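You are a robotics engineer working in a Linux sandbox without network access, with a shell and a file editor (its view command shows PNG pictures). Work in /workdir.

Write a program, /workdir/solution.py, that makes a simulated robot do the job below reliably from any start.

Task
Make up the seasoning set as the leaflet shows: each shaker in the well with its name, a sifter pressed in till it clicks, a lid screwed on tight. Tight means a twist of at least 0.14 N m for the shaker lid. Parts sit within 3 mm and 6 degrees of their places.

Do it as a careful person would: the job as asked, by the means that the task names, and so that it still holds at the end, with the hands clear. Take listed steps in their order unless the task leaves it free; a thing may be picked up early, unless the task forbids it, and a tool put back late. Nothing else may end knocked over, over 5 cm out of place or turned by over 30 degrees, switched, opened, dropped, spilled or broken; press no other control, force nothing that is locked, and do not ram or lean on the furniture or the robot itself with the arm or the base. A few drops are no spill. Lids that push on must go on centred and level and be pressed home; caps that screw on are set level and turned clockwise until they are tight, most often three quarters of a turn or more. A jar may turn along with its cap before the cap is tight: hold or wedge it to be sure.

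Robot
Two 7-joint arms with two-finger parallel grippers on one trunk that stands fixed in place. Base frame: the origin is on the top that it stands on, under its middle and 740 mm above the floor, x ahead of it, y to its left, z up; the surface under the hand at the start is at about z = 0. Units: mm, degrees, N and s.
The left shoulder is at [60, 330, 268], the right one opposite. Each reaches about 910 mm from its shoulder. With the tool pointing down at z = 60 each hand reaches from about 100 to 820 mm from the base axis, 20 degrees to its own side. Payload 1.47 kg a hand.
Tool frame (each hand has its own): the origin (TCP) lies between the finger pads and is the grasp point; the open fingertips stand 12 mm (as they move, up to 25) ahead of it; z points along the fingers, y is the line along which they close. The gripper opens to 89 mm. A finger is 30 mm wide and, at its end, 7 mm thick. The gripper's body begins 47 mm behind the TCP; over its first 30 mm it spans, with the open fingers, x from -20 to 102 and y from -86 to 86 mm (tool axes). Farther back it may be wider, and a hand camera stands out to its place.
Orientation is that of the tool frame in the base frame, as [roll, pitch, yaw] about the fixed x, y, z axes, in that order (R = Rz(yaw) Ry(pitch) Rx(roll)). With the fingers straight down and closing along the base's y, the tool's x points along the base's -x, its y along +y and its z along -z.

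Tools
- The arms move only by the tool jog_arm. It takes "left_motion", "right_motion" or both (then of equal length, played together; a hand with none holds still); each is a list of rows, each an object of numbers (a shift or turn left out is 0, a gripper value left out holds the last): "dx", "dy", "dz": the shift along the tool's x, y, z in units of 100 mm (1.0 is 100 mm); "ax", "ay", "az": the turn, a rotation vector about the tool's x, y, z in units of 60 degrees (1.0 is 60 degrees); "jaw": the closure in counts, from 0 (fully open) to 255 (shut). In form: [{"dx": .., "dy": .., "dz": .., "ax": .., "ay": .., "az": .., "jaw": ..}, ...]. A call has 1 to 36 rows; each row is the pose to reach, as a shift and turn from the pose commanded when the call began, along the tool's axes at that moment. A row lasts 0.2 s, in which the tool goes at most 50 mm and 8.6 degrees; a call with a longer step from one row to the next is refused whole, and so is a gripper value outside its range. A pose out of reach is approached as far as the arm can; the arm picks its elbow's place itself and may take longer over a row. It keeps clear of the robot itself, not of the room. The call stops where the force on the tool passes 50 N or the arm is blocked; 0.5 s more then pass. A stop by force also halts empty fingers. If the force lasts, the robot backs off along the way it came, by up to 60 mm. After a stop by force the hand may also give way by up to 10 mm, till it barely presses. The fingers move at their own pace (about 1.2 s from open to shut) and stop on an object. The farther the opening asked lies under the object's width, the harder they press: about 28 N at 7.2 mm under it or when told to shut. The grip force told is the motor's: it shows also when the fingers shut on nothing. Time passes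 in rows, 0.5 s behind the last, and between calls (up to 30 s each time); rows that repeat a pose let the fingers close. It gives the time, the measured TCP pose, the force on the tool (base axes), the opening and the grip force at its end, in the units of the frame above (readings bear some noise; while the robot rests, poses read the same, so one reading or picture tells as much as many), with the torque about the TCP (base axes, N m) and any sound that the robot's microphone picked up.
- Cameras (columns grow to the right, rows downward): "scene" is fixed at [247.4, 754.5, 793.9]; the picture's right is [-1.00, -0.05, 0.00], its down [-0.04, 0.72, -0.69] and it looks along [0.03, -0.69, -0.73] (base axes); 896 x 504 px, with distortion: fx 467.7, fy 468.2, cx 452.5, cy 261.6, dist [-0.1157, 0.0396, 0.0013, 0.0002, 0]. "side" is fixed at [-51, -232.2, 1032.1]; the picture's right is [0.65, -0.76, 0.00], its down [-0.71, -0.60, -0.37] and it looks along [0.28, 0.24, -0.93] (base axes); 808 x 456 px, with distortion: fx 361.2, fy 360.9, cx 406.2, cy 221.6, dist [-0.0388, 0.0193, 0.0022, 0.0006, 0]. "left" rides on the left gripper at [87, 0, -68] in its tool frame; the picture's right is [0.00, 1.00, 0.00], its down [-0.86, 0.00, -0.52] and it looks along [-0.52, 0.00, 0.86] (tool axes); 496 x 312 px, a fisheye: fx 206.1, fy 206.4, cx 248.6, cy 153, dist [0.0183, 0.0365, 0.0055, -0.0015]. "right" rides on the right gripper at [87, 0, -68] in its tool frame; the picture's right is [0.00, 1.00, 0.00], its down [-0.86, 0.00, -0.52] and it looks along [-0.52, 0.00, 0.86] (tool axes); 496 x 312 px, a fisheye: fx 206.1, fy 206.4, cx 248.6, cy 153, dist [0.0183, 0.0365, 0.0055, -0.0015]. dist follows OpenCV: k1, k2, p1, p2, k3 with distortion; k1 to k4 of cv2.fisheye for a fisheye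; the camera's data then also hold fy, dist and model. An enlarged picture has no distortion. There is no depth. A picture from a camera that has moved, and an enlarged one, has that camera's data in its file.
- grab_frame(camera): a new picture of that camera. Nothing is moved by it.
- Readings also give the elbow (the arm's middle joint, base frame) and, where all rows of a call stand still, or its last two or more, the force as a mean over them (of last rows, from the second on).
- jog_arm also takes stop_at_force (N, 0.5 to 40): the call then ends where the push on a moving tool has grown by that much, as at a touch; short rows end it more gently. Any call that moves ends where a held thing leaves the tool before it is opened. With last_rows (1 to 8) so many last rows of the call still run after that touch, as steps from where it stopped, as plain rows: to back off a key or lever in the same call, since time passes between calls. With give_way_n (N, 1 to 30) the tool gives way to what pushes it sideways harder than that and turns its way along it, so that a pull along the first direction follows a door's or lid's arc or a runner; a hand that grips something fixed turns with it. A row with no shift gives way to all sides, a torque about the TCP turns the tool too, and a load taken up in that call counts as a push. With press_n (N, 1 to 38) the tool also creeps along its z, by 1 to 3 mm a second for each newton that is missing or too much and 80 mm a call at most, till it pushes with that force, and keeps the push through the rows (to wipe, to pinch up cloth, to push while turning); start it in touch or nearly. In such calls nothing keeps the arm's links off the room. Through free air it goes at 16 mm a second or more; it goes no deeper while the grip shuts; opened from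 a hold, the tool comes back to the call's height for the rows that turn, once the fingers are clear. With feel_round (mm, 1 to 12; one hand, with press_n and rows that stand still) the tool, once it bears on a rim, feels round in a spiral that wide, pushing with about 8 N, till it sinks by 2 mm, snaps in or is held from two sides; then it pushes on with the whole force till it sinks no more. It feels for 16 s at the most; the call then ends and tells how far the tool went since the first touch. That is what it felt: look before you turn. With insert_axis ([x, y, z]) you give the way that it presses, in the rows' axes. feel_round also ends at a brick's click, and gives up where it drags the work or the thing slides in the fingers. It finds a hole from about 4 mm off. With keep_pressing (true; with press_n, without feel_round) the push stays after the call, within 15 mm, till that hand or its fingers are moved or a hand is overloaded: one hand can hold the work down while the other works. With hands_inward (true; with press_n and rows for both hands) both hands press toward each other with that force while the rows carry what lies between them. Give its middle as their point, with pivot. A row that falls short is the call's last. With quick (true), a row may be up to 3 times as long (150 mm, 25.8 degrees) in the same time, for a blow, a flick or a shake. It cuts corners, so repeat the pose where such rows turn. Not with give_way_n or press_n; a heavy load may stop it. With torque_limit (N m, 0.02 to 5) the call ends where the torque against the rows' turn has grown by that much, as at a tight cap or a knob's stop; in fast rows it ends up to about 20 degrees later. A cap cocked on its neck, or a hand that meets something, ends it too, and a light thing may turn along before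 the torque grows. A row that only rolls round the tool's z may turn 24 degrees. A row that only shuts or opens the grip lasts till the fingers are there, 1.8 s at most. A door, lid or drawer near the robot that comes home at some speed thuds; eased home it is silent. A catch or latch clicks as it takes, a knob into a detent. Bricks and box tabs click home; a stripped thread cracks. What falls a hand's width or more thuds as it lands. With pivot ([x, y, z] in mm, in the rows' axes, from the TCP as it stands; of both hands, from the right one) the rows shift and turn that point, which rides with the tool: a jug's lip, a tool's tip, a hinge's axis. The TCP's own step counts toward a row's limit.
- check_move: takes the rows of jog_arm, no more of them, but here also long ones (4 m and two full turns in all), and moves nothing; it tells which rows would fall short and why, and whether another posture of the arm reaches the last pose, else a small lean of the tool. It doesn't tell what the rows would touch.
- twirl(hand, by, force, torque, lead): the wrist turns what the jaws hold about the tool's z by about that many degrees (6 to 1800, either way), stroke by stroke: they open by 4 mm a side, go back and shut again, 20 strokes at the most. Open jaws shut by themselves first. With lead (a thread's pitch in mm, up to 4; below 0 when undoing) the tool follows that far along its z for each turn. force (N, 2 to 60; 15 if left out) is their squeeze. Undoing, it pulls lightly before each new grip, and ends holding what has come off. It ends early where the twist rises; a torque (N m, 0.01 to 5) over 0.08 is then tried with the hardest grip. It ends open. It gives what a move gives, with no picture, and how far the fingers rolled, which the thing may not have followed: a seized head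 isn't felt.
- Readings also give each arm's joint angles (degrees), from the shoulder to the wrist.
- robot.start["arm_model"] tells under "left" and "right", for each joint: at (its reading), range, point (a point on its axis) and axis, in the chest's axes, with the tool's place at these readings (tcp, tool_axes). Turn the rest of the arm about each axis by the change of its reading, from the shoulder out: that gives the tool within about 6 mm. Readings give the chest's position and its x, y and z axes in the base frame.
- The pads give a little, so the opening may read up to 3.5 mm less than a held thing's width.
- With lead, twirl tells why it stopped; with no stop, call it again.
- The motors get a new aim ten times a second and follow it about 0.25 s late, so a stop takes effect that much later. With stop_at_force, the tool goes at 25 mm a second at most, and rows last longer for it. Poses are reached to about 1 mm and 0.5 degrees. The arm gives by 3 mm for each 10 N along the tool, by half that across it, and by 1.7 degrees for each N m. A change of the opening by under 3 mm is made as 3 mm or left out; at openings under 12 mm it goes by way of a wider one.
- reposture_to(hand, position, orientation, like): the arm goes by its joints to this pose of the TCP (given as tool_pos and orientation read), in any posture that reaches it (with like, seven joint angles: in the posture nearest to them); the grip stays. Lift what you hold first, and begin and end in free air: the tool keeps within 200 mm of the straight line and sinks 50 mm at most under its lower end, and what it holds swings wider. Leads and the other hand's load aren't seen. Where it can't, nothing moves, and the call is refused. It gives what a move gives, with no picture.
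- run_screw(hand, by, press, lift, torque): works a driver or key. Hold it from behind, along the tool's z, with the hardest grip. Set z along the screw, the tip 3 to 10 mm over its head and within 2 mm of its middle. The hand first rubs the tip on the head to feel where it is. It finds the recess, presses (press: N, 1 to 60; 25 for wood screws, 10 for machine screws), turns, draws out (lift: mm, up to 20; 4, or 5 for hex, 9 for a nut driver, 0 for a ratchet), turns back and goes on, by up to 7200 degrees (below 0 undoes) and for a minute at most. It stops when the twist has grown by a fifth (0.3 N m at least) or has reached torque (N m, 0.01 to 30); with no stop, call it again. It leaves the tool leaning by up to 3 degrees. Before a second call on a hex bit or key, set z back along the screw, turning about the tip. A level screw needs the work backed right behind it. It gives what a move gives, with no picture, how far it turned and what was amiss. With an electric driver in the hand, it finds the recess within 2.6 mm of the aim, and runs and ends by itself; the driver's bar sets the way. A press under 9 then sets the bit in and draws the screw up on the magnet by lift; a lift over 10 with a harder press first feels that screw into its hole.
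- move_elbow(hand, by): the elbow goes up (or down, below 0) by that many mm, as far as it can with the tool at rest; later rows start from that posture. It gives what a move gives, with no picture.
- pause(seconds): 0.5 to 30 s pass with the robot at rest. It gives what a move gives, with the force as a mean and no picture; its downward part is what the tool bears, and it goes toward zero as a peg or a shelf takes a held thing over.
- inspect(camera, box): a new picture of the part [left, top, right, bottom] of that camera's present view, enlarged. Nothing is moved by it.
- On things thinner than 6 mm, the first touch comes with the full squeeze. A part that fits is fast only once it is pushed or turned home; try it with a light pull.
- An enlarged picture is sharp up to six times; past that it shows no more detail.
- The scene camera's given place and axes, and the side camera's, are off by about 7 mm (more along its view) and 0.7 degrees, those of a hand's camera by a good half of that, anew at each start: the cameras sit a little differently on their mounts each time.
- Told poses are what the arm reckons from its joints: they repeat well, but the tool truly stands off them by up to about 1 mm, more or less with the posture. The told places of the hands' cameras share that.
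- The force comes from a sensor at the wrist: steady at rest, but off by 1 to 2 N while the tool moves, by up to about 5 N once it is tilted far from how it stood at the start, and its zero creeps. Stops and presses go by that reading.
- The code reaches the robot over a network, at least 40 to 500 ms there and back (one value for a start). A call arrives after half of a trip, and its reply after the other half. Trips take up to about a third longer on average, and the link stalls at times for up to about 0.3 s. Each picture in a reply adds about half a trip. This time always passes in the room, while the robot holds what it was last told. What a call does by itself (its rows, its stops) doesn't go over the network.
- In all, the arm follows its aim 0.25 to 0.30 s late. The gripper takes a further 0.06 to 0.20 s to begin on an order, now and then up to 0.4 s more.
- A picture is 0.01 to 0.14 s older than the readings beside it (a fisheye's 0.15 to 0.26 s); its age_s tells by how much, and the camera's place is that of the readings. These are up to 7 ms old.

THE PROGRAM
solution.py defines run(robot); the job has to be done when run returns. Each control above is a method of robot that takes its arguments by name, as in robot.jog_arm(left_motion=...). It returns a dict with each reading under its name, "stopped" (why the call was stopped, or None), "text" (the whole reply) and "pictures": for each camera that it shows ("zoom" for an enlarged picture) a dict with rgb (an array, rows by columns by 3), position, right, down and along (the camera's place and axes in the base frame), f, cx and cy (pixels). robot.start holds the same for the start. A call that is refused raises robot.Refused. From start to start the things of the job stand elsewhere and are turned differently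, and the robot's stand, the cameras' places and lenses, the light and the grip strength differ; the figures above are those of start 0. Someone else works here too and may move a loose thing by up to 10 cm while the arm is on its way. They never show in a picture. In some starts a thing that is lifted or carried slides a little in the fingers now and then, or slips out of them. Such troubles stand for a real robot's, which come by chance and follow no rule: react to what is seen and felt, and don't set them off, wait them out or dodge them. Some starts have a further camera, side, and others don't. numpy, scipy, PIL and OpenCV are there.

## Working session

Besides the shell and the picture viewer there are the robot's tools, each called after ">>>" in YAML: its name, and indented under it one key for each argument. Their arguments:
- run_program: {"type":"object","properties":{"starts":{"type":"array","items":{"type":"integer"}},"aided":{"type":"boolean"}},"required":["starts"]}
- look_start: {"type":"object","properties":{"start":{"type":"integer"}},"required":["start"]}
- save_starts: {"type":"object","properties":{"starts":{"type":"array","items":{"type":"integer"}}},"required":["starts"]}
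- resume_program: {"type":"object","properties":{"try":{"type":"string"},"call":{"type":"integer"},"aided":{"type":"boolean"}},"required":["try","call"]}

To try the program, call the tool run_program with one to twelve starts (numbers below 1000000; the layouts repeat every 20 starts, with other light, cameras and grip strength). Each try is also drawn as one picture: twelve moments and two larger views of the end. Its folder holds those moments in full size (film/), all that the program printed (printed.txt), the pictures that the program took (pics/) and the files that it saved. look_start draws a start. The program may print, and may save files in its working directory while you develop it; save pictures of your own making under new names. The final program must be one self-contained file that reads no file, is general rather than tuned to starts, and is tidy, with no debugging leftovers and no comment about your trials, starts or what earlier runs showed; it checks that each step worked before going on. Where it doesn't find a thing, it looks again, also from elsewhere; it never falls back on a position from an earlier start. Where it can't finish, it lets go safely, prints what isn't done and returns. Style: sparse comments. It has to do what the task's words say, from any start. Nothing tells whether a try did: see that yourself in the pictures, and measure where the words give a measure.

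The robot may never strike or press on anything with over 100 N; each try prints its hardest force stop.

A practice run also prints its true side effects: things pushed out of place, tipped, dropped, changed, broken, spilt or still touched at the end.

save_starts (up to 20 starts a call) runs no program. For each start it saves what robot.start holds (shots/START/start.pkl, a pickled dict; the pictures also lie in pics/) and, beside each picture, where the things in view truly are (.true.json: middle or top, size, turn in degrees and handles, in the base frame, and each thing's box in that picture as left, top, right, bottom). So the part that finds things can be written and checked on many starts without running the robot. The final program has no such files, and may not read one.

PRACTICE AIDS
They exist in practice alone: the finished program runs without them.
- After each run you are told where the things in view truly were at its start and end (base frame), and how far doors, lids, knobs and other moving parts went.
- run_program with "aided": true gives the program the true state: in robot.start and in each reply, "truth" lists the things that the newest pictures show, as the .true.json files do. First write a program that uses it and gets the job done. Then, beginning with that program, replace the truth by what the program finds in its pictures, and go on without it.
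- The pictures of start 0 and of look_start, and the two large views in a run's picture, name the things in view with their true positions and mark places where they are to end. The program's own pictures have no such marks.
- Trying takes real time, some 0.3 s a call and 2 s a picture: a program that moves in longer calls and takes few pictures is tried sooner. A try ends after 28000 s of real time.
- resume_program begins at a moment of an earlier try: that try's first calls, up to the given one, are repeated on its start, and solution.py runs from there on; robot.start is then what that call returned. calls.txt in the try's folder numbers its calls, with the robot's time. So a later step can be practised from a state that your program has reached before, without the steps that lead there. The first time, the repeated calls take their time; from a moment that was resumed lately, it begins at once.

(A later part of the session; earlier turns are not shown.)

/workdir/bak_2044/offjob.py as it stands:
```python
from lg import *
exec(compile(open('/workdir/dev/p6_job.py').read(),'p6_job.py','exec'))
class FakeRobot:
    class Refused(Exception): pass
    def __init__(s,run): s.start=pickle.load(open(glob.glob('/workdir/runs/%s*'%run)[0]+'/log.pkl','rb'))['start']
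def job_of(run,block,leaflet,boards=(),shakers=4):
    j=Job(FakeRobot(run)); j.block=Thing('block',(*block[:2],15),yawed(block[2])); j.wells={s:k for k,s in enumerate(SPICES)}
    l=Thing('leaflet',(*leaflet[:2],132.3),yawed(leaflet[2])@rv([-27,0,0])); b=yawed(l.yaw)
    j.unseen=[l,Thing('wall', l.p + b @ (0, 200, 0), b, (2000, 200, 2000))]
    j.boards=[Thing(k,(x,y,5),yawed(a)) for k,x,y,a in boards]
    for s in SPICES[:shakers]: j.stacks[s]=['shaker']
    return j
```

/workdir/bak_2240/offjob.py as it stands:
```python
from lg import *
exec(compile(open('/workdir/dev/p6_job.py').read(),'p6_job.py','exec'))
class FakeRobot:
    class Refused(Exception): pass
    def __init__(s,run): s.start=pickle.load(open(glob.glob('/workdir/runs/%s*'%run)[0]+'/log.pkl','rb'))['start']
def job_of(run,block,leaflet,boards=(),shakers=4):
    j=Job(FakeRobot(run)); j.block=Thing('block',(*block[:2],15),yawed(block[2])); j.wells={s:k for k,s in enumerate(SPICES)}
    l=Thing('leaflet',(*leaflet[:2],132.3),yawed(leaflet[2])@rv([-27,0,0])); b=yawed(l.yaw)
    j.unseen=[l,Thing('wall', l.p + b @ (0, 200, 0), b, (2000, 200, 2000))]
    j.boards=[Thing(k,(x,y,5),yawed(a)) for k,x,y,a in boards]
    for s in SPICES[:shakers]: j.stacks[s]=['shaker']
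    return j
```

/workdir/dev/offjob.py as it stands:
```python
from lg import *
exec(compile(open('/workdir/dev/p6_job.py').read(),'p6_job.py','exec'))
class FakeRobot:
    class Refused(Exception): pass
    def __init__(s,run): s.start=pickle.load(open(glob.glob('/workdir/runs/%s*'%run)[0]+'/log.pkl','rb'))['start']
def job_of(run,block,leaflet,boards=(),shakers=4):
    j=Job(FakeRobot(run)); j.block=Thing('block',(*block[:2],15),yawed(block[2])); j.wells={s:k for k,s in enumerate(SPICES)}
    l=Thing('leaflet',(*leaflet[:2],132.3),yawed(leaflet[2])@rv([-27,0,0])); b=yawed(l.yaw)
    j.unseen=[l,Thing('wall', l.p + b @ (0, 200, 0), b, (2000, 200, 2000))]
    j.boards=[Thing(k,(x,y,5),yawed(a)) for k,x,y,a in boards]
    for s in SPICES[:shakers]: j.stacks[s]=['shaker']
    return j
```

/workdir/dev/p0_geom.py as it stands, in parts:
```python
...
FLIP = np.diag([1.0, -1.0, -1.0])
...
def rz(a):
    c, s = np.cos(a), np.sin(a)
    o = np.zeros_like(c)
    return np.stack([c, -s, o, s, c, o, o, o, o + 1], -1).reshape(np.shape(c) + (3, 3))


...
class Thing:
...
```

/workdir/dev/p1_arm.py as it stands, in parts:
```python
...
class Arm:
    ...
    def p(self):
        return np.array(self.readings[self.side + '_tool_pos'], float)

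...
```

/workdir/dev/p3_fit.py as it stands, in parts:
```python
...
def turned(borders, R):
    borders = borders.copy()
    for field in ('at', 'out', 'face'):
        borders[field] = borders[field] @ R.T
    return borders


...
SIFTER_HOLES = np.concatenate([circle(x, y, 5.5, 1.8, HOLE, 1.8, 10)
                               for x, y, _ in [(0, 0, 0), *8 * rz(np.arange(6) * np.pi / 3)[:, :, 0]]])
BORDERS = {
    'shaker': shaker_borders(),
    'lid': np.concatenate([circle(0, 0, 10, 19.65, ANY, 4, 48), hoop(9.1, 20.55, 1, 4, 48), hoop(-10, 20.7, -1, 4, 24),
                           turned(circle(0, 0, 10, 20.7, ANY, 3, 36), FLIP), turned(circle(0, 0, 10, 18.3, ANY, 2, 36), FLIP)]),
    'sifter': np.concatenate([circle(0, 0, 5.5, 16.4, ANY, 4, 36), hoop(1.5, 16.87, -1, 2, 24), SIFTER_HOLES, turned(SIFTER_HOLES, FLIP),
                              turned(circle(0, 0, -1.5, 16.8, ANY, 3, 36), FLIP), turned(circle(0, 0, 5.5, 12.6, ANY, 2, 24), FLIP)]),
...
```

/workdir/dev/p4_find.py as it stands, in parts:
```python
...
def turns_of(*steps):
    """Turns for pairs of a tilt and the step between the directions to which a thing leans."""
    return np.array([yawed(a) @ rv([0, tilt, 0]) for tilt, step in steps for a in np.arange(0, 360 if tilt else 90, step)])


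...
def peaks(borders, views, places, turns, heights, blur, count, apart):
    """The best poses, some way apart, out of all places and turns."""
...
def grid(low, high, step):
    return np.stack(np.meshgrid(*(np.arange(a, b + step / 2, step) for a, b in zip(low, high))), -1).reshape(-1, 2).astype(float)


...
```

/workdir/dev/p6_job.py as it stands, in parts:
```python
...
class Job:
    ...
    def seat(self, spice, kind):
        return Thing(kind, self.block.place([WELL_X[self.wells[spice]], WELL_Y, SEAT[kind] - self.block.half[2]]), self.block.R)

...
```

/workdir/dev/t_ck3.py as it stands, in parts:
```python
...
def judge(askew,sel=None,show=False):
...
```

View /workdir/pics/m.png

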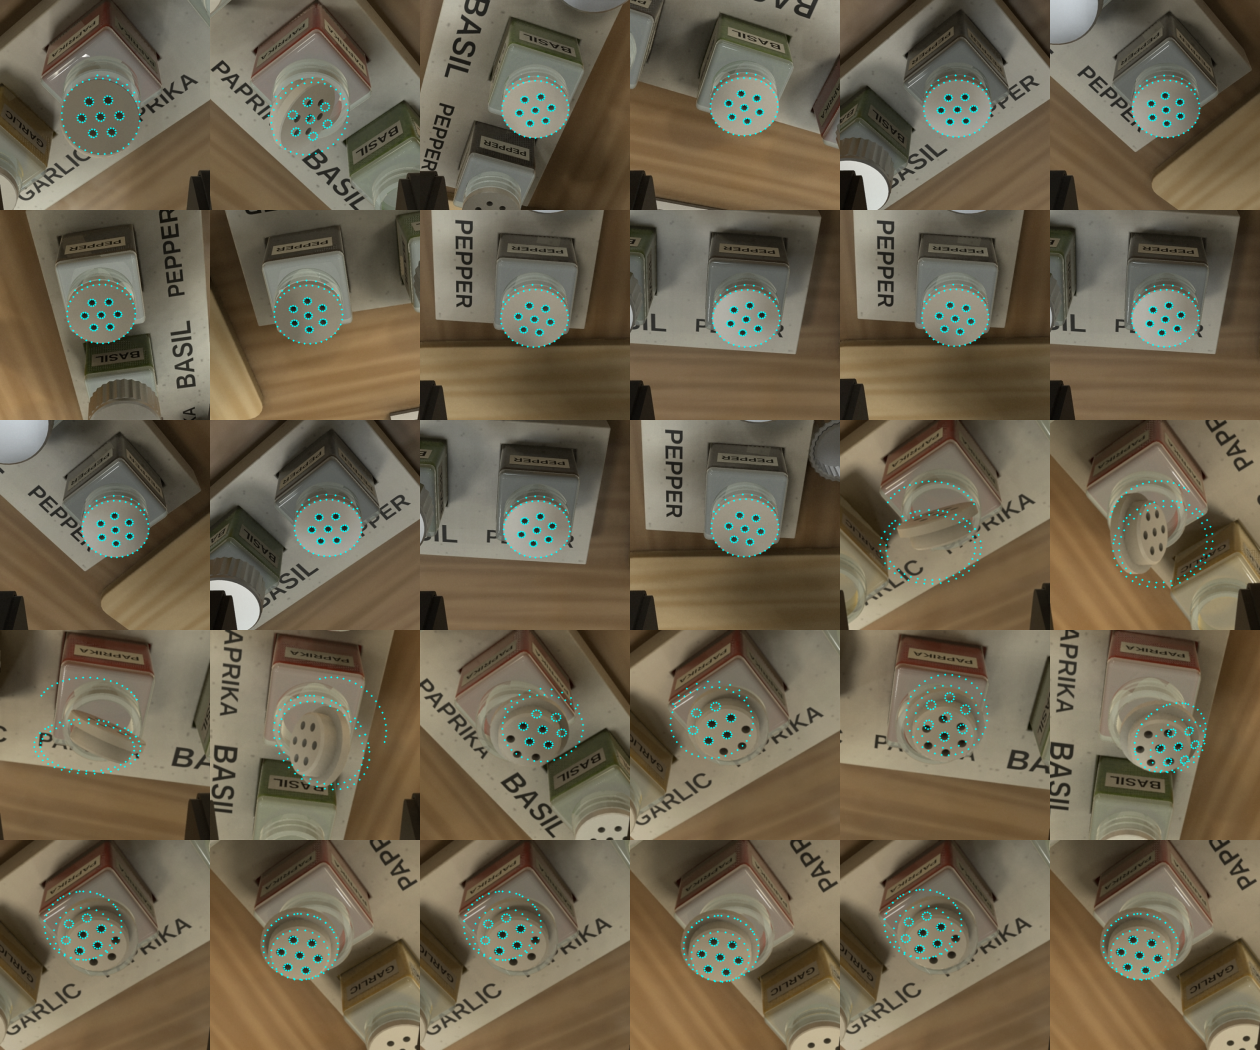

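```bash
cd /workdir/dev && cat > t_ck4.py <<'E'
from t_ck3 import *
sel=lambda o: o['truth'] is not None and o['truth']['tilt']>3 or (o['truth'] is None and o['kind']=='sifter')
def A(seat,views):
    holes=seat.kind=='sifter'
    found=[]
    for rise,turns in ((3.5,turns_of((15,30),(30,20),(45,15))),(5,turns_of((0,90),(180,360))),(9,turns_of((110,15)))):
        turns=(turns[:,None]@rz(np.radians(np.arange(0,60 if holes else 1,15)))).reshape(-1,3,3)
        places=seat.p[:2]+grid((-7.5,-7.5),(7.5,7.5),1.5)*(1 if holes else 2)
        b=np.concatenate([SIFTER_HOLES,turned(SIFTER_HOLES,FLIP)])[::2] if holes else BORDERS['lid']
        found+=[Thing(seat.kind,*pose) for pose in peaks(b,views,places,turns,seat.p[2]+rise,2,2,3)]
    return found
def B(seat,views):
    holes=seat.kind=='sifter'
    turns=turns_of((0,90),(15,30),(30,20),(45,15),(180,360))
    turns=(turns[:,None]@rz(np.radians(np.arange(0,60 if holes else 1,15)))).reshape(-1,3,3)
    places=seat.p[:2]+grid((-7.5,-7.5),(7.5,7.5),1.5)*(1 if holes else 2)
    b=np.concatenate([SIFTER_HOLES,turned(SIFTER_HOLES,FLIP)])[::2] if holes else BORDERS['lid']
    return [Thing(seat.kind,*pose) for pose in peaks(b,views,places,turns,seat.p[2]+4,2,4,3)]
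if __name__=='__main__':
  for f in (A,B): judge(f,sel,True)
E
python3 t_ck4.py
```

```text
   034_start403 426 sifter (array([ 3. , -0.4,  9.5]), 111) got sifter [ 0.5  -4.14 16.36] 109 s0.85 m0.67
   034_start403 1052 sifter (array([ 4.25, -1.1 ,  5.5 ]), 180) got sifter [11.51  2.11  5.12] 3 s0.69 m0.47
   034_start403 1181 sifter (array([ 4.25, -1.1 ,  5.5 ]), 180) got sifter [ 7.41  4.89 -3.37] 177 s0.85 m0.53
   034_start403 1287 sifter (array([ 4.25, -1.1 ,  5.5 ]), 180) got sifter [ 7.45  4.84 -3.39] 177 s0.86 m0.54
   034_start403 1393 sifter (array([ 4.25, -1.1 ,  5.5 ]), 180) got sifter [ 7.35  4.9  -3.56] 177 s0.84 m0.54
   034_start405 328 sifter (array([-1.26,  3.24,  3.5 ]), 40) got sifter [-2.86  3.28  3.08] 30 s0.73 m0.54
   034_start414 340 sifter (array([-1.41,  1.84,  3.5 ]), 25) got sifter [-2.57 -0.79 11.96] 30 s0.69 m0.46
   034_start414 452 sifter (array([-1.41,  1.84,  3.5 ]), 25) got lid [16.33 13.83 18.96] 136 s0.64 m0.37
   034_start414 866 sifter (array([-2.19,  2.06,  3.5 ]), 25) got sifter [ 0.95  7.57 11.13] 27 s0.53 m0.49
   034_start414 1022 sifter (array([-2.19,  2.06,  3.5 ]), 25) got lid [16.26 -4.95 11.86] 134 s0.50 m0.36
   034_start414 1109 sifter (array([-2.19,  2.06,  3.5 ]), 25) got sifter [0.8  2.   8.82] 50 s0.65 m0.41
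   034_start414 1201 sifter (array([-2.19,  2.06,  3.5 ]), 25) got lid [-10.39  16.45  12.75] 129 s0.56 m0.41
   034_start414 1271 sifter (array([-2.19,  2.06,  3.5 ]), 25) got lid [16.27 13.9  17.98] 135 s0.60 m0.43
   034_start414 1348 sifter (array([-2.19,  2.06,  3.5 ]), 25) got lid [-9.9  16.83 11.92] 129 s0.54 m0.40
good 37 wrong 5 missed 9 t 76 pos [0.75, 0.77, 0.82, 0.83, 0.83, 0.89, 0.91, 0.91] neg [0.65, 0.69, 0.69, 0.73, 0.84, 0.85, 0.85, 0.86]
   034_start403 426 sifter (array([ 3. , -0.4,  9.5]), 111) got lid [-1.44  6.57  3.77] 171 s0.47 m0.35
   034_start403 517 sifter (array([ 3. , -0.4,  9.5]), 111) got lid [ 6.48  7.2  10.76] 154 s0.51 m0.36
   034_start403 1052 sifter (array([ 4.25, -1.1 ,  5.5 ]), 180) got sifter [12.07  2.4   5.63] 4 s0.67 m0.50
   034_start403 1120 sifter (array([ 4.25, -1.1 ,  5.5 ]), 180) got sifter [ 9.96 -0.04  3.55] 157 s0.49 m0.33
   034_start403 1181 sifter (array([ 4.25, -1.1 ,  5.5 ]), 180) got sifter [ 7.41  4.88 -3.36] 177 s0.85 m0.53
   034_start403 1287 sifter (array([ 4.25, -1.1 ,  5.5 ]), 180) got sifter [ 7.45  4.84 -3.39] 177 s0.86 m0.54
   034_start403 1393 sifter (array([ 4.25, -1.1 ,  5.5 ]), 180) got sifter [ 7.35  4.9  -3.56] 177 s0.84 m0.54
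   034_start414 340 sifter (array([-1.41,  1.84,  3.5 ]), 25) got sifter [-0.83 -1.06 11.49] 29 s0.68 m0.43
   034_start414 452 sifter (array([-1.41,  1.84,  3.5 ]), 25) got lid [16.33 13.83 18.96] 136 s0.64 m0.37
   034_start414 866 sifter (array([-2.19,  2.06,  3.5 ]), 25) got lid [21.28 14.56 18.97] 127 s0.49 m0.33
   034_start414 962 sifter (array([-2.19,  2.06,  3.5 ]), 25) got sifter [-3.55 -0.55 11.33] 27 s0.64 m0.43
   034_start414 1022 sifter (array([-2.19,  2.06,  3.5 ]), 25) got lid [16.26 -4.95 11.86] 134 s0.50 m0.36
   034_start414 1109 sifter (array([-2.19,  2.06,  3.5 ]), 25) got sifter [-4.03 -0.76 11.72] 28 s0.65 m0.42
   034_start414 1201 sifter (array([-2.19,  2.06,  3.5 ]), 25) got lid [-10.39  16.45  12.75] 129 s0.56 m0.41
   034_start414 1271 sifter (array([-2.19,  2.06,  3.5 ]), 25) got lid [16.27 13.9  17.98] 135 s0.60 m0.43
   034_start414 1348 sifter (array([-2.19,  2.06,  3.5 ]), 25) got lid [-9.9  16.83 11.92] 129 s0.54 m0.40
good 35 wrong 3 missed 13 t 68 pos [0.81, 0.82, 0.84, 0.85, 0.9, 0.9, 1.01, 1.02] neg [0.64, 0.64, 0.65, 0.67, 0.68, 0.84, 0.85, 0.86]
```

```bash
cd /workdir/dev && ls && cat build.sh && wc -l p*.py
```

```text
a.txt
b.txt
base.py
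build.sh
cal.pkl
calls.py
capdata.py
caps.pkl
collect.py
data.py
dbg.py
drops.py
dry.py
e1.py
e_reach.py
ed.py
exp.py
faces.pkl
fake.py
kin.py
labels.pkl
lg.py
lib.py
mk_resume.py
mont.py
necks.pkl
offjob.py
p0_geom.py
p1_arm.py
p2_view.py
p3_fit.py
p4_find.py
p5_plan.py
p6_job.py
pm.py
self.pkl
shakers.pkl
show.py
sm.py
stray.py
t1.py
t2.py
t_0.py
t_11.py
t_19.py
t_202.py
t_203.py
t_206.py
t_207.py
t_a.py
t_blk.py
t_blk2.py
t_c2.py
t_c3.py
t_c4.py
t_c5.py
t_cal.py
t_caps.py
t_ck.py
t_ck2.py
t_ck3.py
t_ck4.py
t_drop.py
t_fb.py
t_find.py
t_fl.py
t_flip.py
t_fol.py
t_held.py
t_ins.py
t_jumps.py
t_lab.py
t_lab2.py
t_lab3.py
t_lab4.py
t_lab5.py
t_lab6.py
t_lab7.py
t_lay.py
t_lid.py
t_loads.py
t_map.py
t_mc.py
t_prof.py
t_read.py
t_reg.py
t_reg2.py
t_seat.py
t_self.py
t_self2.py
t_self3.py
t_sh.py
t_sh2.py
t_sm.py
t_sm2.py
t_v.py
t_wells.py
t_wells2.py
x_cock.py
x_collect.py
x_drop.py
x_head.py
x_lid.py
x_neck.py
x_release.py
x_state.py
x_stress.py
#!/bin/bash
# build.sh [debug files...]
cd /workdir/dev
python3 - "$@" <<'P'
import sys, glob
parts=[open(f).read().strip('\n') for f in sorted(glob.glob('p[0-9]_*.py'))+sys.argv[1:]]
open('/workdir/solution.py','w').write('\n\n\n'.join(parts)+'\n')
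P
python3 -m py_compile /workdir/solution.py && wc -l /workdir/solution.py
  196 p0_geom.py
  290 p1_arm.py
   60 p2_view.py
  213 p3_fit.py
  250 p4_find.py
  191 p5_plan.py
  516 p6_job.py
   10 pm.py
 1726 total
```

```bash
cd /workdir/dev && cat p0_geom.py p1_arm.py p2_view.py
```

```text
"""Makes up the seasoning set: shakers into their wells, sifters pressed in, lids screwed on."""
import functools
import heapq
import itertools
import re
from collections import namedtuple

import cv2
import numpy as np
from scipy.spatial.transform import Rotation

UP = np.array([0.0, 0.0, 1.0])
FLIP = np.diag([1.0, -1.0, -1.0])
SPICES = ('garlic', 'paprika', 'basil', 'pepper')

# Sizes in mm. A thing's frame has its origin in the middle and z along its axis.
SIZE = {'shaker': (42, 42, 72), 'sifter': (34, 34, 11), 'lid': (42, 42, 20), 'neck': (34, 34, 0), 'block': (304, 96, 30),
        'leaflet': (420, 4, 297), 'lid board': (220, 220, 10), 'shaker board': (190, 190, 10)}
ROUND = ('sifter', 'lid', 'post')
WELL_X, WELL_Y, WELL_WIDTH, WELL_FLOOR = (-112.5, -37.5, 37.5, 112.5), 12.0, 44.0, 10.0
BOARD_TOP = 10.0
LEAFLET_LEAN = 27.0
NECK_WIDTH, NECK_TOP = 34.0, WELL_FLOOR + 72
SIFTER_TOP = NECK_TOP + 4
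LID_TOP = NECK_TOP + 8
THREAD_PITCH, LID_TORQUE = 4.0, 0.25

CAMERA_AT = np.array([87.0, 0.0, -68.0])
CAMERA_AXES = np.array([[0, 1, 0], [-0.8557, 0, -0.5175], [-0.5175, 0, 0.8557]])
OPEN, AJAR = 89.0, 54.0
CLEARANCE = 16.0
TRIES = 4  # with one grip


class Trouble(Exception):
    """A step did not work out."""


class Shifted(Trouble):
    """A held thing is no longer held as it was."""


class Slipped(Shifted):
    """A held thing has left the fingers."""

    def __init__(self, part):
        super().__init__(f'the {part.name} has slipped out of the fingers')
        self.part = part


# ---------------------------------------------------------------- geometry

def rv(degrees):
    return Rotation.from_rotvec(degrees, degrees=True).as_matrix()


def rotvec(R):
    return Rotation.from_matrix(R).as_rotvec(degrees=True)


def ry(a):
    c, s = np.cos(a), np.sin(a)
    o = np.zeros_like(c)
    return np.stack([c, o, s, o, o + 1, o, -s, o, c], -1).reshape(np.shape(c) + (3, 3))


def rz(a):
    c, s = np.cos(a), np.sin(a)
    o = np.zeros_like(c)
    return np.stack([c, -s, o, s, c, o, o, o, o + 1], -1).reshape(np.shape(c) + (3, 3))


def yawed(degrees):
    return rz(np.radians(degrees))


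def wrap(angle, period=360):
    return (angle + period / 2) % period - period / 2


def unit(v):
    return v / (np.linalg.norm(v, axis=-1, keepdims=True) + 1e-12)


def bearing(v):
    return np.degrees(np.arctan2(v[1], v[0]))


def at_height(p, z):
    return np.array([p[0], p[1], z], float)


def lean_of(axis):
    """The rotation vector that takes the vertical to an axis."""
    across = np.cross(UP, axis)
    return unit(across) * np.degrees(np.arctan2(np.linalg.norm(across), axis[2]))


def facing(heading, pitch=0.0):
    """Fingers down, the camera's side toward heading; pitch swings the fingers to that side."""
    return yawed(heading) @ FLIP @ ry(np.radians(pitch))


def heading_and_lean(R):
    lean = lean_of(-R[:, 2])
    return bearing(rv(-lean) @ R[:, 0]), lean


def lattice(low, high, step):
    """Points on the faces of a box."""
    ticks = [np.linspace(a, b, int(np.ceil(abs(b - a) / step)) + 1) for a, b in zip(low, high)]
    points = np.stack(np.meshgrid(*ticks, indexing='ij'), -1).reshape(-1, 3)
    return points[(np.isclose(points, low) | np.isclose(points, high)).any(1)]


class Thing:
    def __init__(self, kind, p, R=np.eye(3), size=None, name=None):
        self.kind, self.name = kind, name or kind
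        self.p, self.R = np.array(p, float), np.array(R, float)
        self.half = np.array(SIZE[kind] if size is None else size, float) / 2
        self.score = self.match = 0.0

    def moved(self, p, R=None):
        return Thing(self.kind, p, self.R if R is None else R, 2 * self.half, self.name)

    def place(self, points):
        return np.asarray(points, float) @ self.R.T + self.p

    def outline(self, margin=0.0, step=14):
        """Points on the thing's surface, or a margin outside it."""
        points = lattice(-self.half - margin, self.half + margin, step)
        if self.kind in ROUND:
            points[:, :2] = unit(points[:, :2]) * np.abs(points[:, :2]).max(1, keepdims=True)
        return self.place(points)

    @property
    def tilt(self):
        return np.degrees(np.arccos(np.clip(self.R[2, 2], -1, 1)))

    @property
    def yaw(self):
        return bearing(self.R[:, 0])

    def distance(self, points):
        """Signed distance of points from the thing."""
        local = (points - self.p) @ self.R
        if self.kind in ROUND:
            return box_distance(np.stack([np.hypot(local[..., 0], local[..., 1]), local[..., 2]], -1), self.half[1:])
        return box_distance(local, self.half)

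    def hides(self, points, eye):
        """Whether the thing's box lies between the eye and each point."""
        start, way = (eye - self.p) @ self.R, (points - eye) @ self.R
        way = np.where(np.abs(way) < 1e-6, 1e-6, way)
        a, b = (-self.half - start) / way, (self.half - start) / way
        enter, leave = np.minimum(a, b).max(-1), np.maximum(a, b).min(-1)
        return (enter < leave) & (enter < 0.99) & (leave > 0)


TABLE = Thing('table', (300, 0, -50), size=(3000, 3000, 100))


def box_distance(local, half):
    out = np.abs(local) - half
    return np.linalg.norm(np.maximum(out, 0), axis=-1) + np.minimum(out.max(-1), 0)


def tip_reach(width):
    """How far the fingertips stand ahead of the TCP: the fingers swing on 55 mm links."""
    return np.sqrt(55 ** 2 - (width / 2 - 9) ** 2) - 30


def finger_boxes(width):
    y, z = width / 2, tip_reach(width)
    boxes = [((-15, y, z - 9), (15, y + 7, z)), ((-15, y, z - 42), (15, y + 13.5, z - 9)),
             ((-15, y, z - 58), (15, y + 22, z - 42)), ((-15, y, z - 90), (15, y + 43, z - 58))]
    return boxes + [((a[0], -b[1], a[2]), (b[0], -a[1], b[2])) for a, b in boxes]


HAND_BODY = np.vstack([lattice(*box, 22) for box in (
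    ((-22, -52, -77), (22, 52, -47)), ((-42, -55, -150), (42, 55, -77)), ((-68, -25, -170), (-42, 25, -95)),
    ((66, -20, -92), (104, 20, -47)), ((42, -10, -125), (66, 10, -75)), ((-48, -48, -290), (48, 48, -150)))])


@functools.lru_cache(64)
def hand_points(width):
    return np.vstack([HAND_BODY] + [lattice(*box, 8 if box[1][2] > 0 else 16) for box in finger_boxes(width)])


def gap(points, obstacles):
    """The least distance of some points from a list of things."""
    low, high = points.min(0), points.max(0)
    near = [t for t in obstacles if (np.maximum(low - t.p, t.p - high) < np.abs(t.R) @ t.half + 40).all()]
    return min([40.0] + [t.distance(points).min() for t in near])


# ---------------------------------------------------------------- arms

class Chain:
    """Closed-form kinematics of one arm, from the model that the robot tells."""

    def __init__(self, model, chest):
        points = np.array(model['point'] + [model['tcp']], float)
        axes = np.array(model['axis'], float)
        for j, angle in enumerate(model['at']):
            back = rv(-angle * axes[j] / np.linalg.norm(axes[j]))
            points[j + 1:] = (points[j + 1:] - points[j]) @ back.T + points[j]
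            axes[j + 1:] = axes[j + 1:] @ back.T
        self.sign = np.sign(axes[:, 1] + axes[:, 2])
        self.limits = np.array(model['range'], float)
        self.shoulder = points[0] + chest
        self.upper, self.fore, self.hand = np.diff(points[[0, 3, 5, 7]], axis=0) * [1, 0, 1]

    def postures(self, p, R):
        """All postures (degrees) that reach a pose, with three points at the elbow and three more along the forearm."""
        q7 = np.radians(np.arange(-174.0, 175, 2))
        R6 = R @ np.diag([-1.0, -1, 1]) @ rz(-q7)
        reach = p - R6 @ self.hand - self.shoulder
        a, b = np.linalg.norm(self.upper), np.linalg.norm(self.fore)
        with np.errstate(invalid='ignore'):
            bend = np.arccos(((reach ** 2).sum(1) - a * a - b * b) / (2 * a * b))
            q4 = bend + np.arctan2(*self.upper[::2]) - np.arctan2(*self.fore[::2])
            v = ry(-q4) @ self.upper + self.fore
            u = np.einsum('nji,nj->ni', R6, reach)
            q5 = np.arcsin(-u[:, 1] / v[:, 0])
        q4, q7, u, v, R6 = (np.concatenate([x, x]) for x in (q4, q7, u, v, R6))
        q5 = np.r_[q5, np.pi - q5]
        q6 = np.arctan2(v[:, 0] * np.cos(q5), v[:, 2]) - np.arctan2(u[:, 0], u[:, 2])
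        R4 = R6 @ ry(-q6) @ rz(-q5)
        R3 = R4 @ ry(-q4)
        q1 = np.arctan2(R3[:, 1, 2], R3[:, 0, 2])
        q2 = np.arccos(np.clip(R3[:, 2, 2], -1, 1))
        q3 = np.arctan2(R3[:, 2, 1], -R3[:, 2, 0])
        q = np.degrees(np.c_[q1, q2, q3, q4, q5, q6, q7])
        q = np.r_[q, q * [1, -1, 1, 1, 1, 1, 1] + [180, 0, 180, 0, 0, 0, 0]] * self.sign
        q[:, [0, 2, 4, 5]] = wrap(q[:, [0, 2, 4, 5]])
        elbow = self.shoulder + R3 @ self.upper
        forearm = [elbow + R4 @ (self.fore * (1, 1, share)) for share in (0, 0.5, 0.75, 1)]
        outline = np.stack([elbow, elbow - R3[:, :, 0] * self.upper[0], *forearm], 1)
        outline = np.r_[outline, outline]
        ok = ((q > self.limits[:, 0]) & (q < self.limits[:, 1])).all(1)
        return q[ok], outline[ok]

    def rated(self, p, R):
        """Postures for a pose and their costs: elbow and wrist bent, joints off their ends, links clear of wall, pole and shoulder."""
        q, outline = self.postures(p, R)
        margin = np.minimum(q - self.limits[:, 0], self.limits[:, 1] - q)
        margin[:, 3] = 2 * np.minimum(q[:, 3] - 30, margin[:, 3])
        margin[:, 5] = np.minimum(q[:, 5] - 3, margin[:, 5])
        sideways = np.abs((outline[:, 0] - self.shoulder) @ unit(np.cross(UP, p - self.shoulder)))
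        outward = -outline[:, :3, 1].min(1) - 330
        hand = np.broadcast_to(p - np.outer((60, 130, 200), R[:, 2]), (len(q), 3, 3))
        links = (np.concatenate([outline[:, 3:], hand], 1) - self.shoulder) @ yawed(self.sign[0] * q[:, 0])
        room = np.minimum(np.linalg.norm(np.abs(links) - (0, 70, 0), axis=2).min(1) - 124,
                          np.linalg.norm(outline[:, :, :2], axis=2).min(1) - 75)
        cost = ((np.clip(30 - margin, 0, None) ** 2).sum(1) / 100 + (sideways / 130) ** 2 + (q[:, 2] / 120) ** 2
                + (q[:, 4] / 80) ** 2 + (np.clip(outward - 45, 0, None) / 15) ** 2 + (np.clip(20 - room, 0, None) / 10) ** 2)
        ok = (outline[:, 0, 2] > 290) & (outward < 85) & (room > 0) & (margin.min(1) > 4) & (np.abs(q[:, 4]) < 120)
        return q[ok], cost[ok]

    def strain(self, *poses):
        """How hard it is for the arm to go through some poses that lie close together."""
        q, spent = self.rated(*poses[0])
        for pose in poses[1:]:
            q, spent, _ = self.step(q, spent, *pose)
        crossing = max(-poses[0][0][1] * np.sign(self.shoulder[1]) - 130, 0) / 25
        return min(spent, default=np.inf) / len(poses) + crossing

    def easiest(self, p, R):
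        q, cost = self.rated(p, R)
        return q[cost.argmin()]

    def roll(self, q):
        """How far the hand is rolled clockwise from having its camera outward."""
        return self.sign[6] * q[6]

    def step(self, before, spent, p, R):
        """The postures for a pose that can follow some others, their costs so far, and which one each follows best."""
        q, cost = self.rated(p, R) if len(before) else (before, spent)
        if not len(q):
            return q, cost, None
        change = q[:, None] - before
        total = spent + (change ** 2) @ [0.3, 1, 0.3, 1, 1, 1, 0.2] / 40 ** 2 + ((change[..., 0] + change[..., 2]) / 40) ** 2
        slope = np.sin(np.radians(np.maximum(np.abs(q[:, None, 1]), np.abs(before[:, 1]))))
        swing = np.abs(change[..., [0, 2]]).max(-1) * slope
        total[(swing > 35) | (np.abs(change[..., [1, 3, 4, 5]]).max(-1) > 60)] = np.inf
        ok = np.isfinite(total).any(1)
        return q[ok], (cost + total.min(1))[ok], total.argmin(1)[ok]

    def follow(self, poses, start, square):
        """The cheapest run of postures through some poses, and its cost.

        With square, it ends with the shoulder's bulges pointing sideways, out of the other arm's way."""
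        layers = [(np.array([start]), np.zeros(1), None)]
        for pose in poses:
            layers.append(self.step(*layers[-1][:2], *pose))
        q, spent, _ = layers[-1]
        if not len(q):
            return None, np.inf
        spent = spent + square * (q[:, 0] / 10) ** 2
        index, run = spent.argmin(), []
        for q, _, came in layers[:0:-1]:
            run.append(q[index])
            index = came[index]
        return run[::-1], spent.min()


class Arm:
    def __init__(self, robot, side, readings):
        self.robot, self.side, self.readings = robot, side, readings
        self.chain = Chain(robot.start['arm_model'][side], np.array(robot.start['chest position']))
        self.lens = robot.start['pictures'][side]
        self.mount = np.zeros(6)
        self.load = None  # the held thing, in the tool's frame
        self.gripped = 0.0  # the opening at which it was taken
        self.faults = 0  # tries that have failed with this grip
        self.heard = ''

    @property
    def p(self):
        return np.array(self.readings[self.side + '_tool_pos'], float)

    @property
    def R(self):
        return Rotation.from_euler('xyz', self.readings[self.side + '_orientation'], degrees=True).as_matrix()

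    @property
    def joints(self):
        return np.array(self.readings[self.side + '_joint angles'], float)

    @property
    def width(self):
        return self.readings[self.side + '_gripper_width']

    @property
    def held(self):
        return self.load.moved(self.p + self.R @ self.load.p, self.R @ self.load.R)

    def call(self, control, **arguments):
        try:
            reply = getattr(self.robot, control)(**arguments)
        except self.robot.Refused as refusal:
            raise Trouble(f'{control} was refused: {refusal}')
        self.readings.update(reply)
        self.heard += ' '.join(re.findall('heard:.*', reply['text']))
        if self.load is None:
            return reply
        if 'left the tool' in (reply['stopped'] or ''):
            self.rest()
        if self.width < 0.65 * self.gripped:
            lost, self.load = self.held, None
            raise Slipped(lost)
        if self.load.kind == 'shaker' and self.width < NECK_WIDTH + 4 < self.gripped:
            self.load.p -= 32 * self.load.R[:, 2]
            self.gripped, self.faults = self.width, TRIES
            raise Shifted(f'the {self.load.name} hangs by its neck')
        return reply

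    def jog(self, rows, **options):
        return self.call('jog_arm', **{self.side + '_motion': rows}, **options)

    def line(self, p, R, step, **options):
        shift, turn = self.R.T @ (p - self.p), rotvec(self.R.T @ R)
        count = int(np.clip(np.ceil(max(np.linalg.norm(shift) / step, np.linalg.norm(turn) / 6)), 1, 36))
        whole = np.r_[shift / 100, turn / 60]
        return self.jog([dict(zip(('dx', 'dy', 'dz', 'ax', 'ay', 'az'), (whole * (i + 1) / count).tolist()))
                         for i in range(count)], **options)

    def glide(self, p, R=None):
        """A straight move through free air."""
        R = self.R if R is None else R
        for _ in range(2):
            stopped = self.line(p, R, 14)['stopped']
            if stopped:
                raise Trouble(stopped)
            if np.linalg.norm(self.p - p) < 4:
                return
        raise Trouble(f'the {self.side} arm fell short')

    def feel(self, p, force, step=2.0):
        """A slow straight move that ends at a touch; tells whether it did."""
        return bool(self.line(p, self.R, step, stop_at_force=force)['stopped'])

    def settle(self, p, R, slack=0.25):
        """Works off the last millimetre."""
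        for k in range(10):
            miss, turn = p - self.p, rotvec(R @ self.R.T)
            if max(np.linalg.norm(miss * (1, 1, 0.3)), 0.6 * np.linalg.norm(turn)) < slack + 0.06 * k:
                break
            self.line(self.p + 0.6 * miss, rv(0.6 * turn) @ self.R, 5)

    def grip(self, width):
        self.jog([{'jaw': float(np.clip(255 * (1 - width / OPEN), 0, 255))}])

    def release(self):
        self.load = None
        self.grip(self.width + 11)

    def rest(self):
        self.call('pause', seconds=0.5)

    def shape(self):
        return np.vstack([hand_points(self.width)] + ([] if self.load is None else [self.load.outline()]))

    def route(self, p, R, height, ease, haste, arc):
        """Poses from here to a goal: up, across at a height, down.

        The way across may ease in to a handy reach, do its turning early or late, and arc round the shoulder."""
        shoulder = self.chain.shoulder[:2]
        (a0, lean0), (a1, lean1) = heading_and_lean(self.R), heading_and_lean(R)
        out0, out1 = self.p[:2] - shoulder, p[:2] - shoulder
        if ease:
            out0, out1 = (unit(out) * np.clip(np.linalg.norm(out), 280, 600) for out in (out0, out1))
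        b0, b1 = bearing(out0), bearing(out1)
        guess0, guess1 = b0 - self.chain.roll(self.joints), b1 - self.chain.roll(self.chain.easiest(p, R))
        a0, a1 = guess0 + wrap(a0 - guess0), guess1 + wrap(a1 - guess1)
        z0, z1 = max(height, self.p[2]), max(height, p[2])
        turns = max(abs(a1 - a0) / 100, np.linalg.norm(lean1 - lean0) / 20) * (1 + abs(haste))
        count = int(np.ceil(max(np.linalg.norm(out1 - out0) / 130, abs(b1 - b0) / 25, turns, abs(z1 - z0) / 130, 1)))
        raised = at_height(shoulder + out0, z0)
        poses = [(raised, self.R)] if np.linalg.norm(raised - self.p) > 3 else []
        for t in np.arange(1, count + 1) / count:
            out, turned_by = out0 + t * (out1 - out0), np.clip(t + haste * min(t, 1 - t), 0, 1)
            if arc:
                radius = (1 - t) * np.linalg.norm(out0) + t * np.linalg.norm(out1)
                out = yawed(b0 + t * (b1 - b0))[:2, 0] * radius
            poses.append((at_height(shoulder + out, z0 + t * (z1 - z0)),
                          rv(lean0 + turned_by * (lean1 - lean0)) @ facing(a0 + turned_by * (a1 - a0))))
        return poses + [(p, R)] * int(np.linalg.norm(poses[-1][0] - p) > 1)

    def clears(self, poses, obstacles):
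        """Whether a route keeps its distance; near its ends it only has to come no closer than they are."""
        shape, poses = self.shape(), [(self.p, self.R)] + poses
        ends = [(p, min(gap(shape @ R.T + p, obstacles) - 1, CLEARANCE)) for p, R in (poses[0], poses[-1])]
        for (p0, R0), (p1, R1) in zip(poses, poses[1:]):
            turn = rotvec(R0.T @ R1)
            for t in np.arange(1, 7) / 6:
                p = p0 + t * (p1 - p0)
                needed = min(least + np.linalg.norm((p - end)[:2]) / 5 for end, least in ends)
                if gap(shape @ (R0 @ rv(t * turn)).T + p, obstacles) < min(needed, CLEARANCE):
                    return False
        return True

    def travel(self, p, R, obstacles, onward=(), square=False):
        """Goes to a pose through free air, arriving in a posture that suits the poses to follow."""
        p = np.array(p, float)
        if self.chain.strain((p, R), *onward) == np.inf:
            raise Trouble(f'the {self.side} arm cannot reach {p.round()}')
        lowest, ways = min(self.p[2], p[2]), []
        for height in [lowest] + [z for z in (110, 140, 175, 220, 270, 330) if z > lowest + 10]:
            for haste, ease, arc in itertools.product((0, 1, -1), (False, True), (True, False)):
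                if (haste or ease) and ways:
                    break
                poses = self.route(p, R, height, ease, haste, arc)
                if self.clears(poses, obstacles):
                    run, cost = self.chain.follow(poses + list(onward), self.joints, square)
                    ways += [] if run is None else [(cost / len(run) + height / 30, poses, run)]
            if any(way[0] < height / 30 + 2.5 for way in ways):
                break
        if not ways:
            raise Trouble(f'the {self.side} arm finds no way to {p.round()}')
        for (point, frame), q in zip(*min(ways, key=lambda way: way[0])[1:]):
            angles = Rotation.from_matrix(frame).as_euler('xyz', degrees=True)
            reply = self.call('reposture_to', hand=self.side, position=point.tolist(),
                              orientation=angles.tolist(), like=q.tolist())
            if reply['stopped']:
                self.rest()
                raise Trouble(reply['stopped'])
        self.rest()

    def picture(self, points):
        """An enlarged picture that takes in some points."""
        rays = (points - self.p - self.R @ CAMERA_AT) @ self.R @ CAMERA_AXES.T
        angle = np.arctan2(np.hypot(rays[:, 0], rays[:, 1]), rays[:, 2])[:, None]
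        bent = angle * np.polyval([*self.lens['dist'][::-1], 1], angle ** 2)
        pixels = (self.lens['cx'], self.lens['cy']) + self.lens['f'] * bent * unit(rays[:, :2])
        box = np.clip(np.r_[pixels.min(0), pixels.max(0)], 0, np.tile(self.lens['rgb'].shape[1::-1], 2))
        if min(box[2:] - box[:2]) < 15:
            raise Trouble(f'the place is out of the {self.side} camera\'s view')
        return self.zoom(box)

    def zoom(self, box):
        reply = self.call('inspect', camera=self.side, box=[int(v) for v in box])
        return View(reply['pictures']['zoom'], self, self.width)


# ---------------------------------------------------------------- pictures

# Pictures are judged by three tints, from log colour: lightness, greyness (against wood) and greenness.
TINTS = np.array([[1 / 3, 1 / 3, 1 / 3], [-1, 0, 1], [-0.5, 1, -0.5]], np.float32)


class View:
    """A hand camera's enlarged picture; its pose follows the arm's present estimate of the camera's mount."""

    def __init__(self, picture, arm, width):
        self.picture, self.arm = picture, arm
        self.told = np.array([picture['right'], picture['down'], picture['along']], float)
        self.size = np.array(picture['rgb'].shape[1::-1])
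        self.colours = [cv2.GaussianBlur(picture['rgb'].astype(np.float32), (0, 0), 0.7) + 4]
        for _ in range(5):
            self.colours.append(cv2.pyrDown(self.colours[-1]))
        self.tinted = [np.log(level) @ TINTS.T for level in self.colours]
        tool = self.told.T @ CAMERA_AXES
        tcp = picture['position'] - tool @ CAMERA_AT
        self.fingers = [Thing('finger', tcp + tool @ np.add(a, b) / 2, tool, np.subtract(b, a) + 3)
                        for a, b in finger_boxes(width)]

    @property
    def position(self):
        return self.picture['position'] + self.arm.mount[:3] @ self.told

    @property
    def matrix(self):
        pic = self.picture
        lens = np.array([[pic['f'], 0, pic['cx']], [0, pic['f'], pic['cy']], [0, 0, 1]])
        return lens @ rv(self.arm.mount[3:]) @ self.told

    def project(self, points):
        return flatten((points - self.position) @ self.matrix.T)

    def scale(self, point):
        """Pixels for each mm at a point."""
        return self.picture['f'] / max((point - self.position) @ self.told[2], 20)

    def inside(self, pixels, border=2):
        return ((pixels > border) & (pixels < self.size - 1 - border)).all(-1)

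    def sees(self, points, blockers=()):
        seen = self.inside(self.project(points))
        for thing in (*self.fingers, *blockers):
            seen &= ~thing.hides(points, self.position)
        return seen


def flatten(rays):
    return rays[..., :2] / np.maximum(rays[..., 2:], 1)


def sample(levels, pixels, sigma):
    """A picture's values at some pixels, smoothed over about sigma pixels; NaN outside it."""
    level = int(np.clip(round(np.log2(sigma / 0.8)), 0, len(levels) - 1))
    where = (pixels.reshape(-1, 2) / 2 ** level).astype(np.float32)
    table = np.concatenate([where, np.zeros((256 - len(where) % 256, 2), np.float32)]).reshape(-1, 256, 2)
    values = cv2.remap(levels[level], table, None, cv2.INTER_LINEAR, borderValue=(np.nan,) * 4)
    return values.reshape(-1, 3)[:len(where)].reshape(pixels.shape[:-1] + (3,))
```

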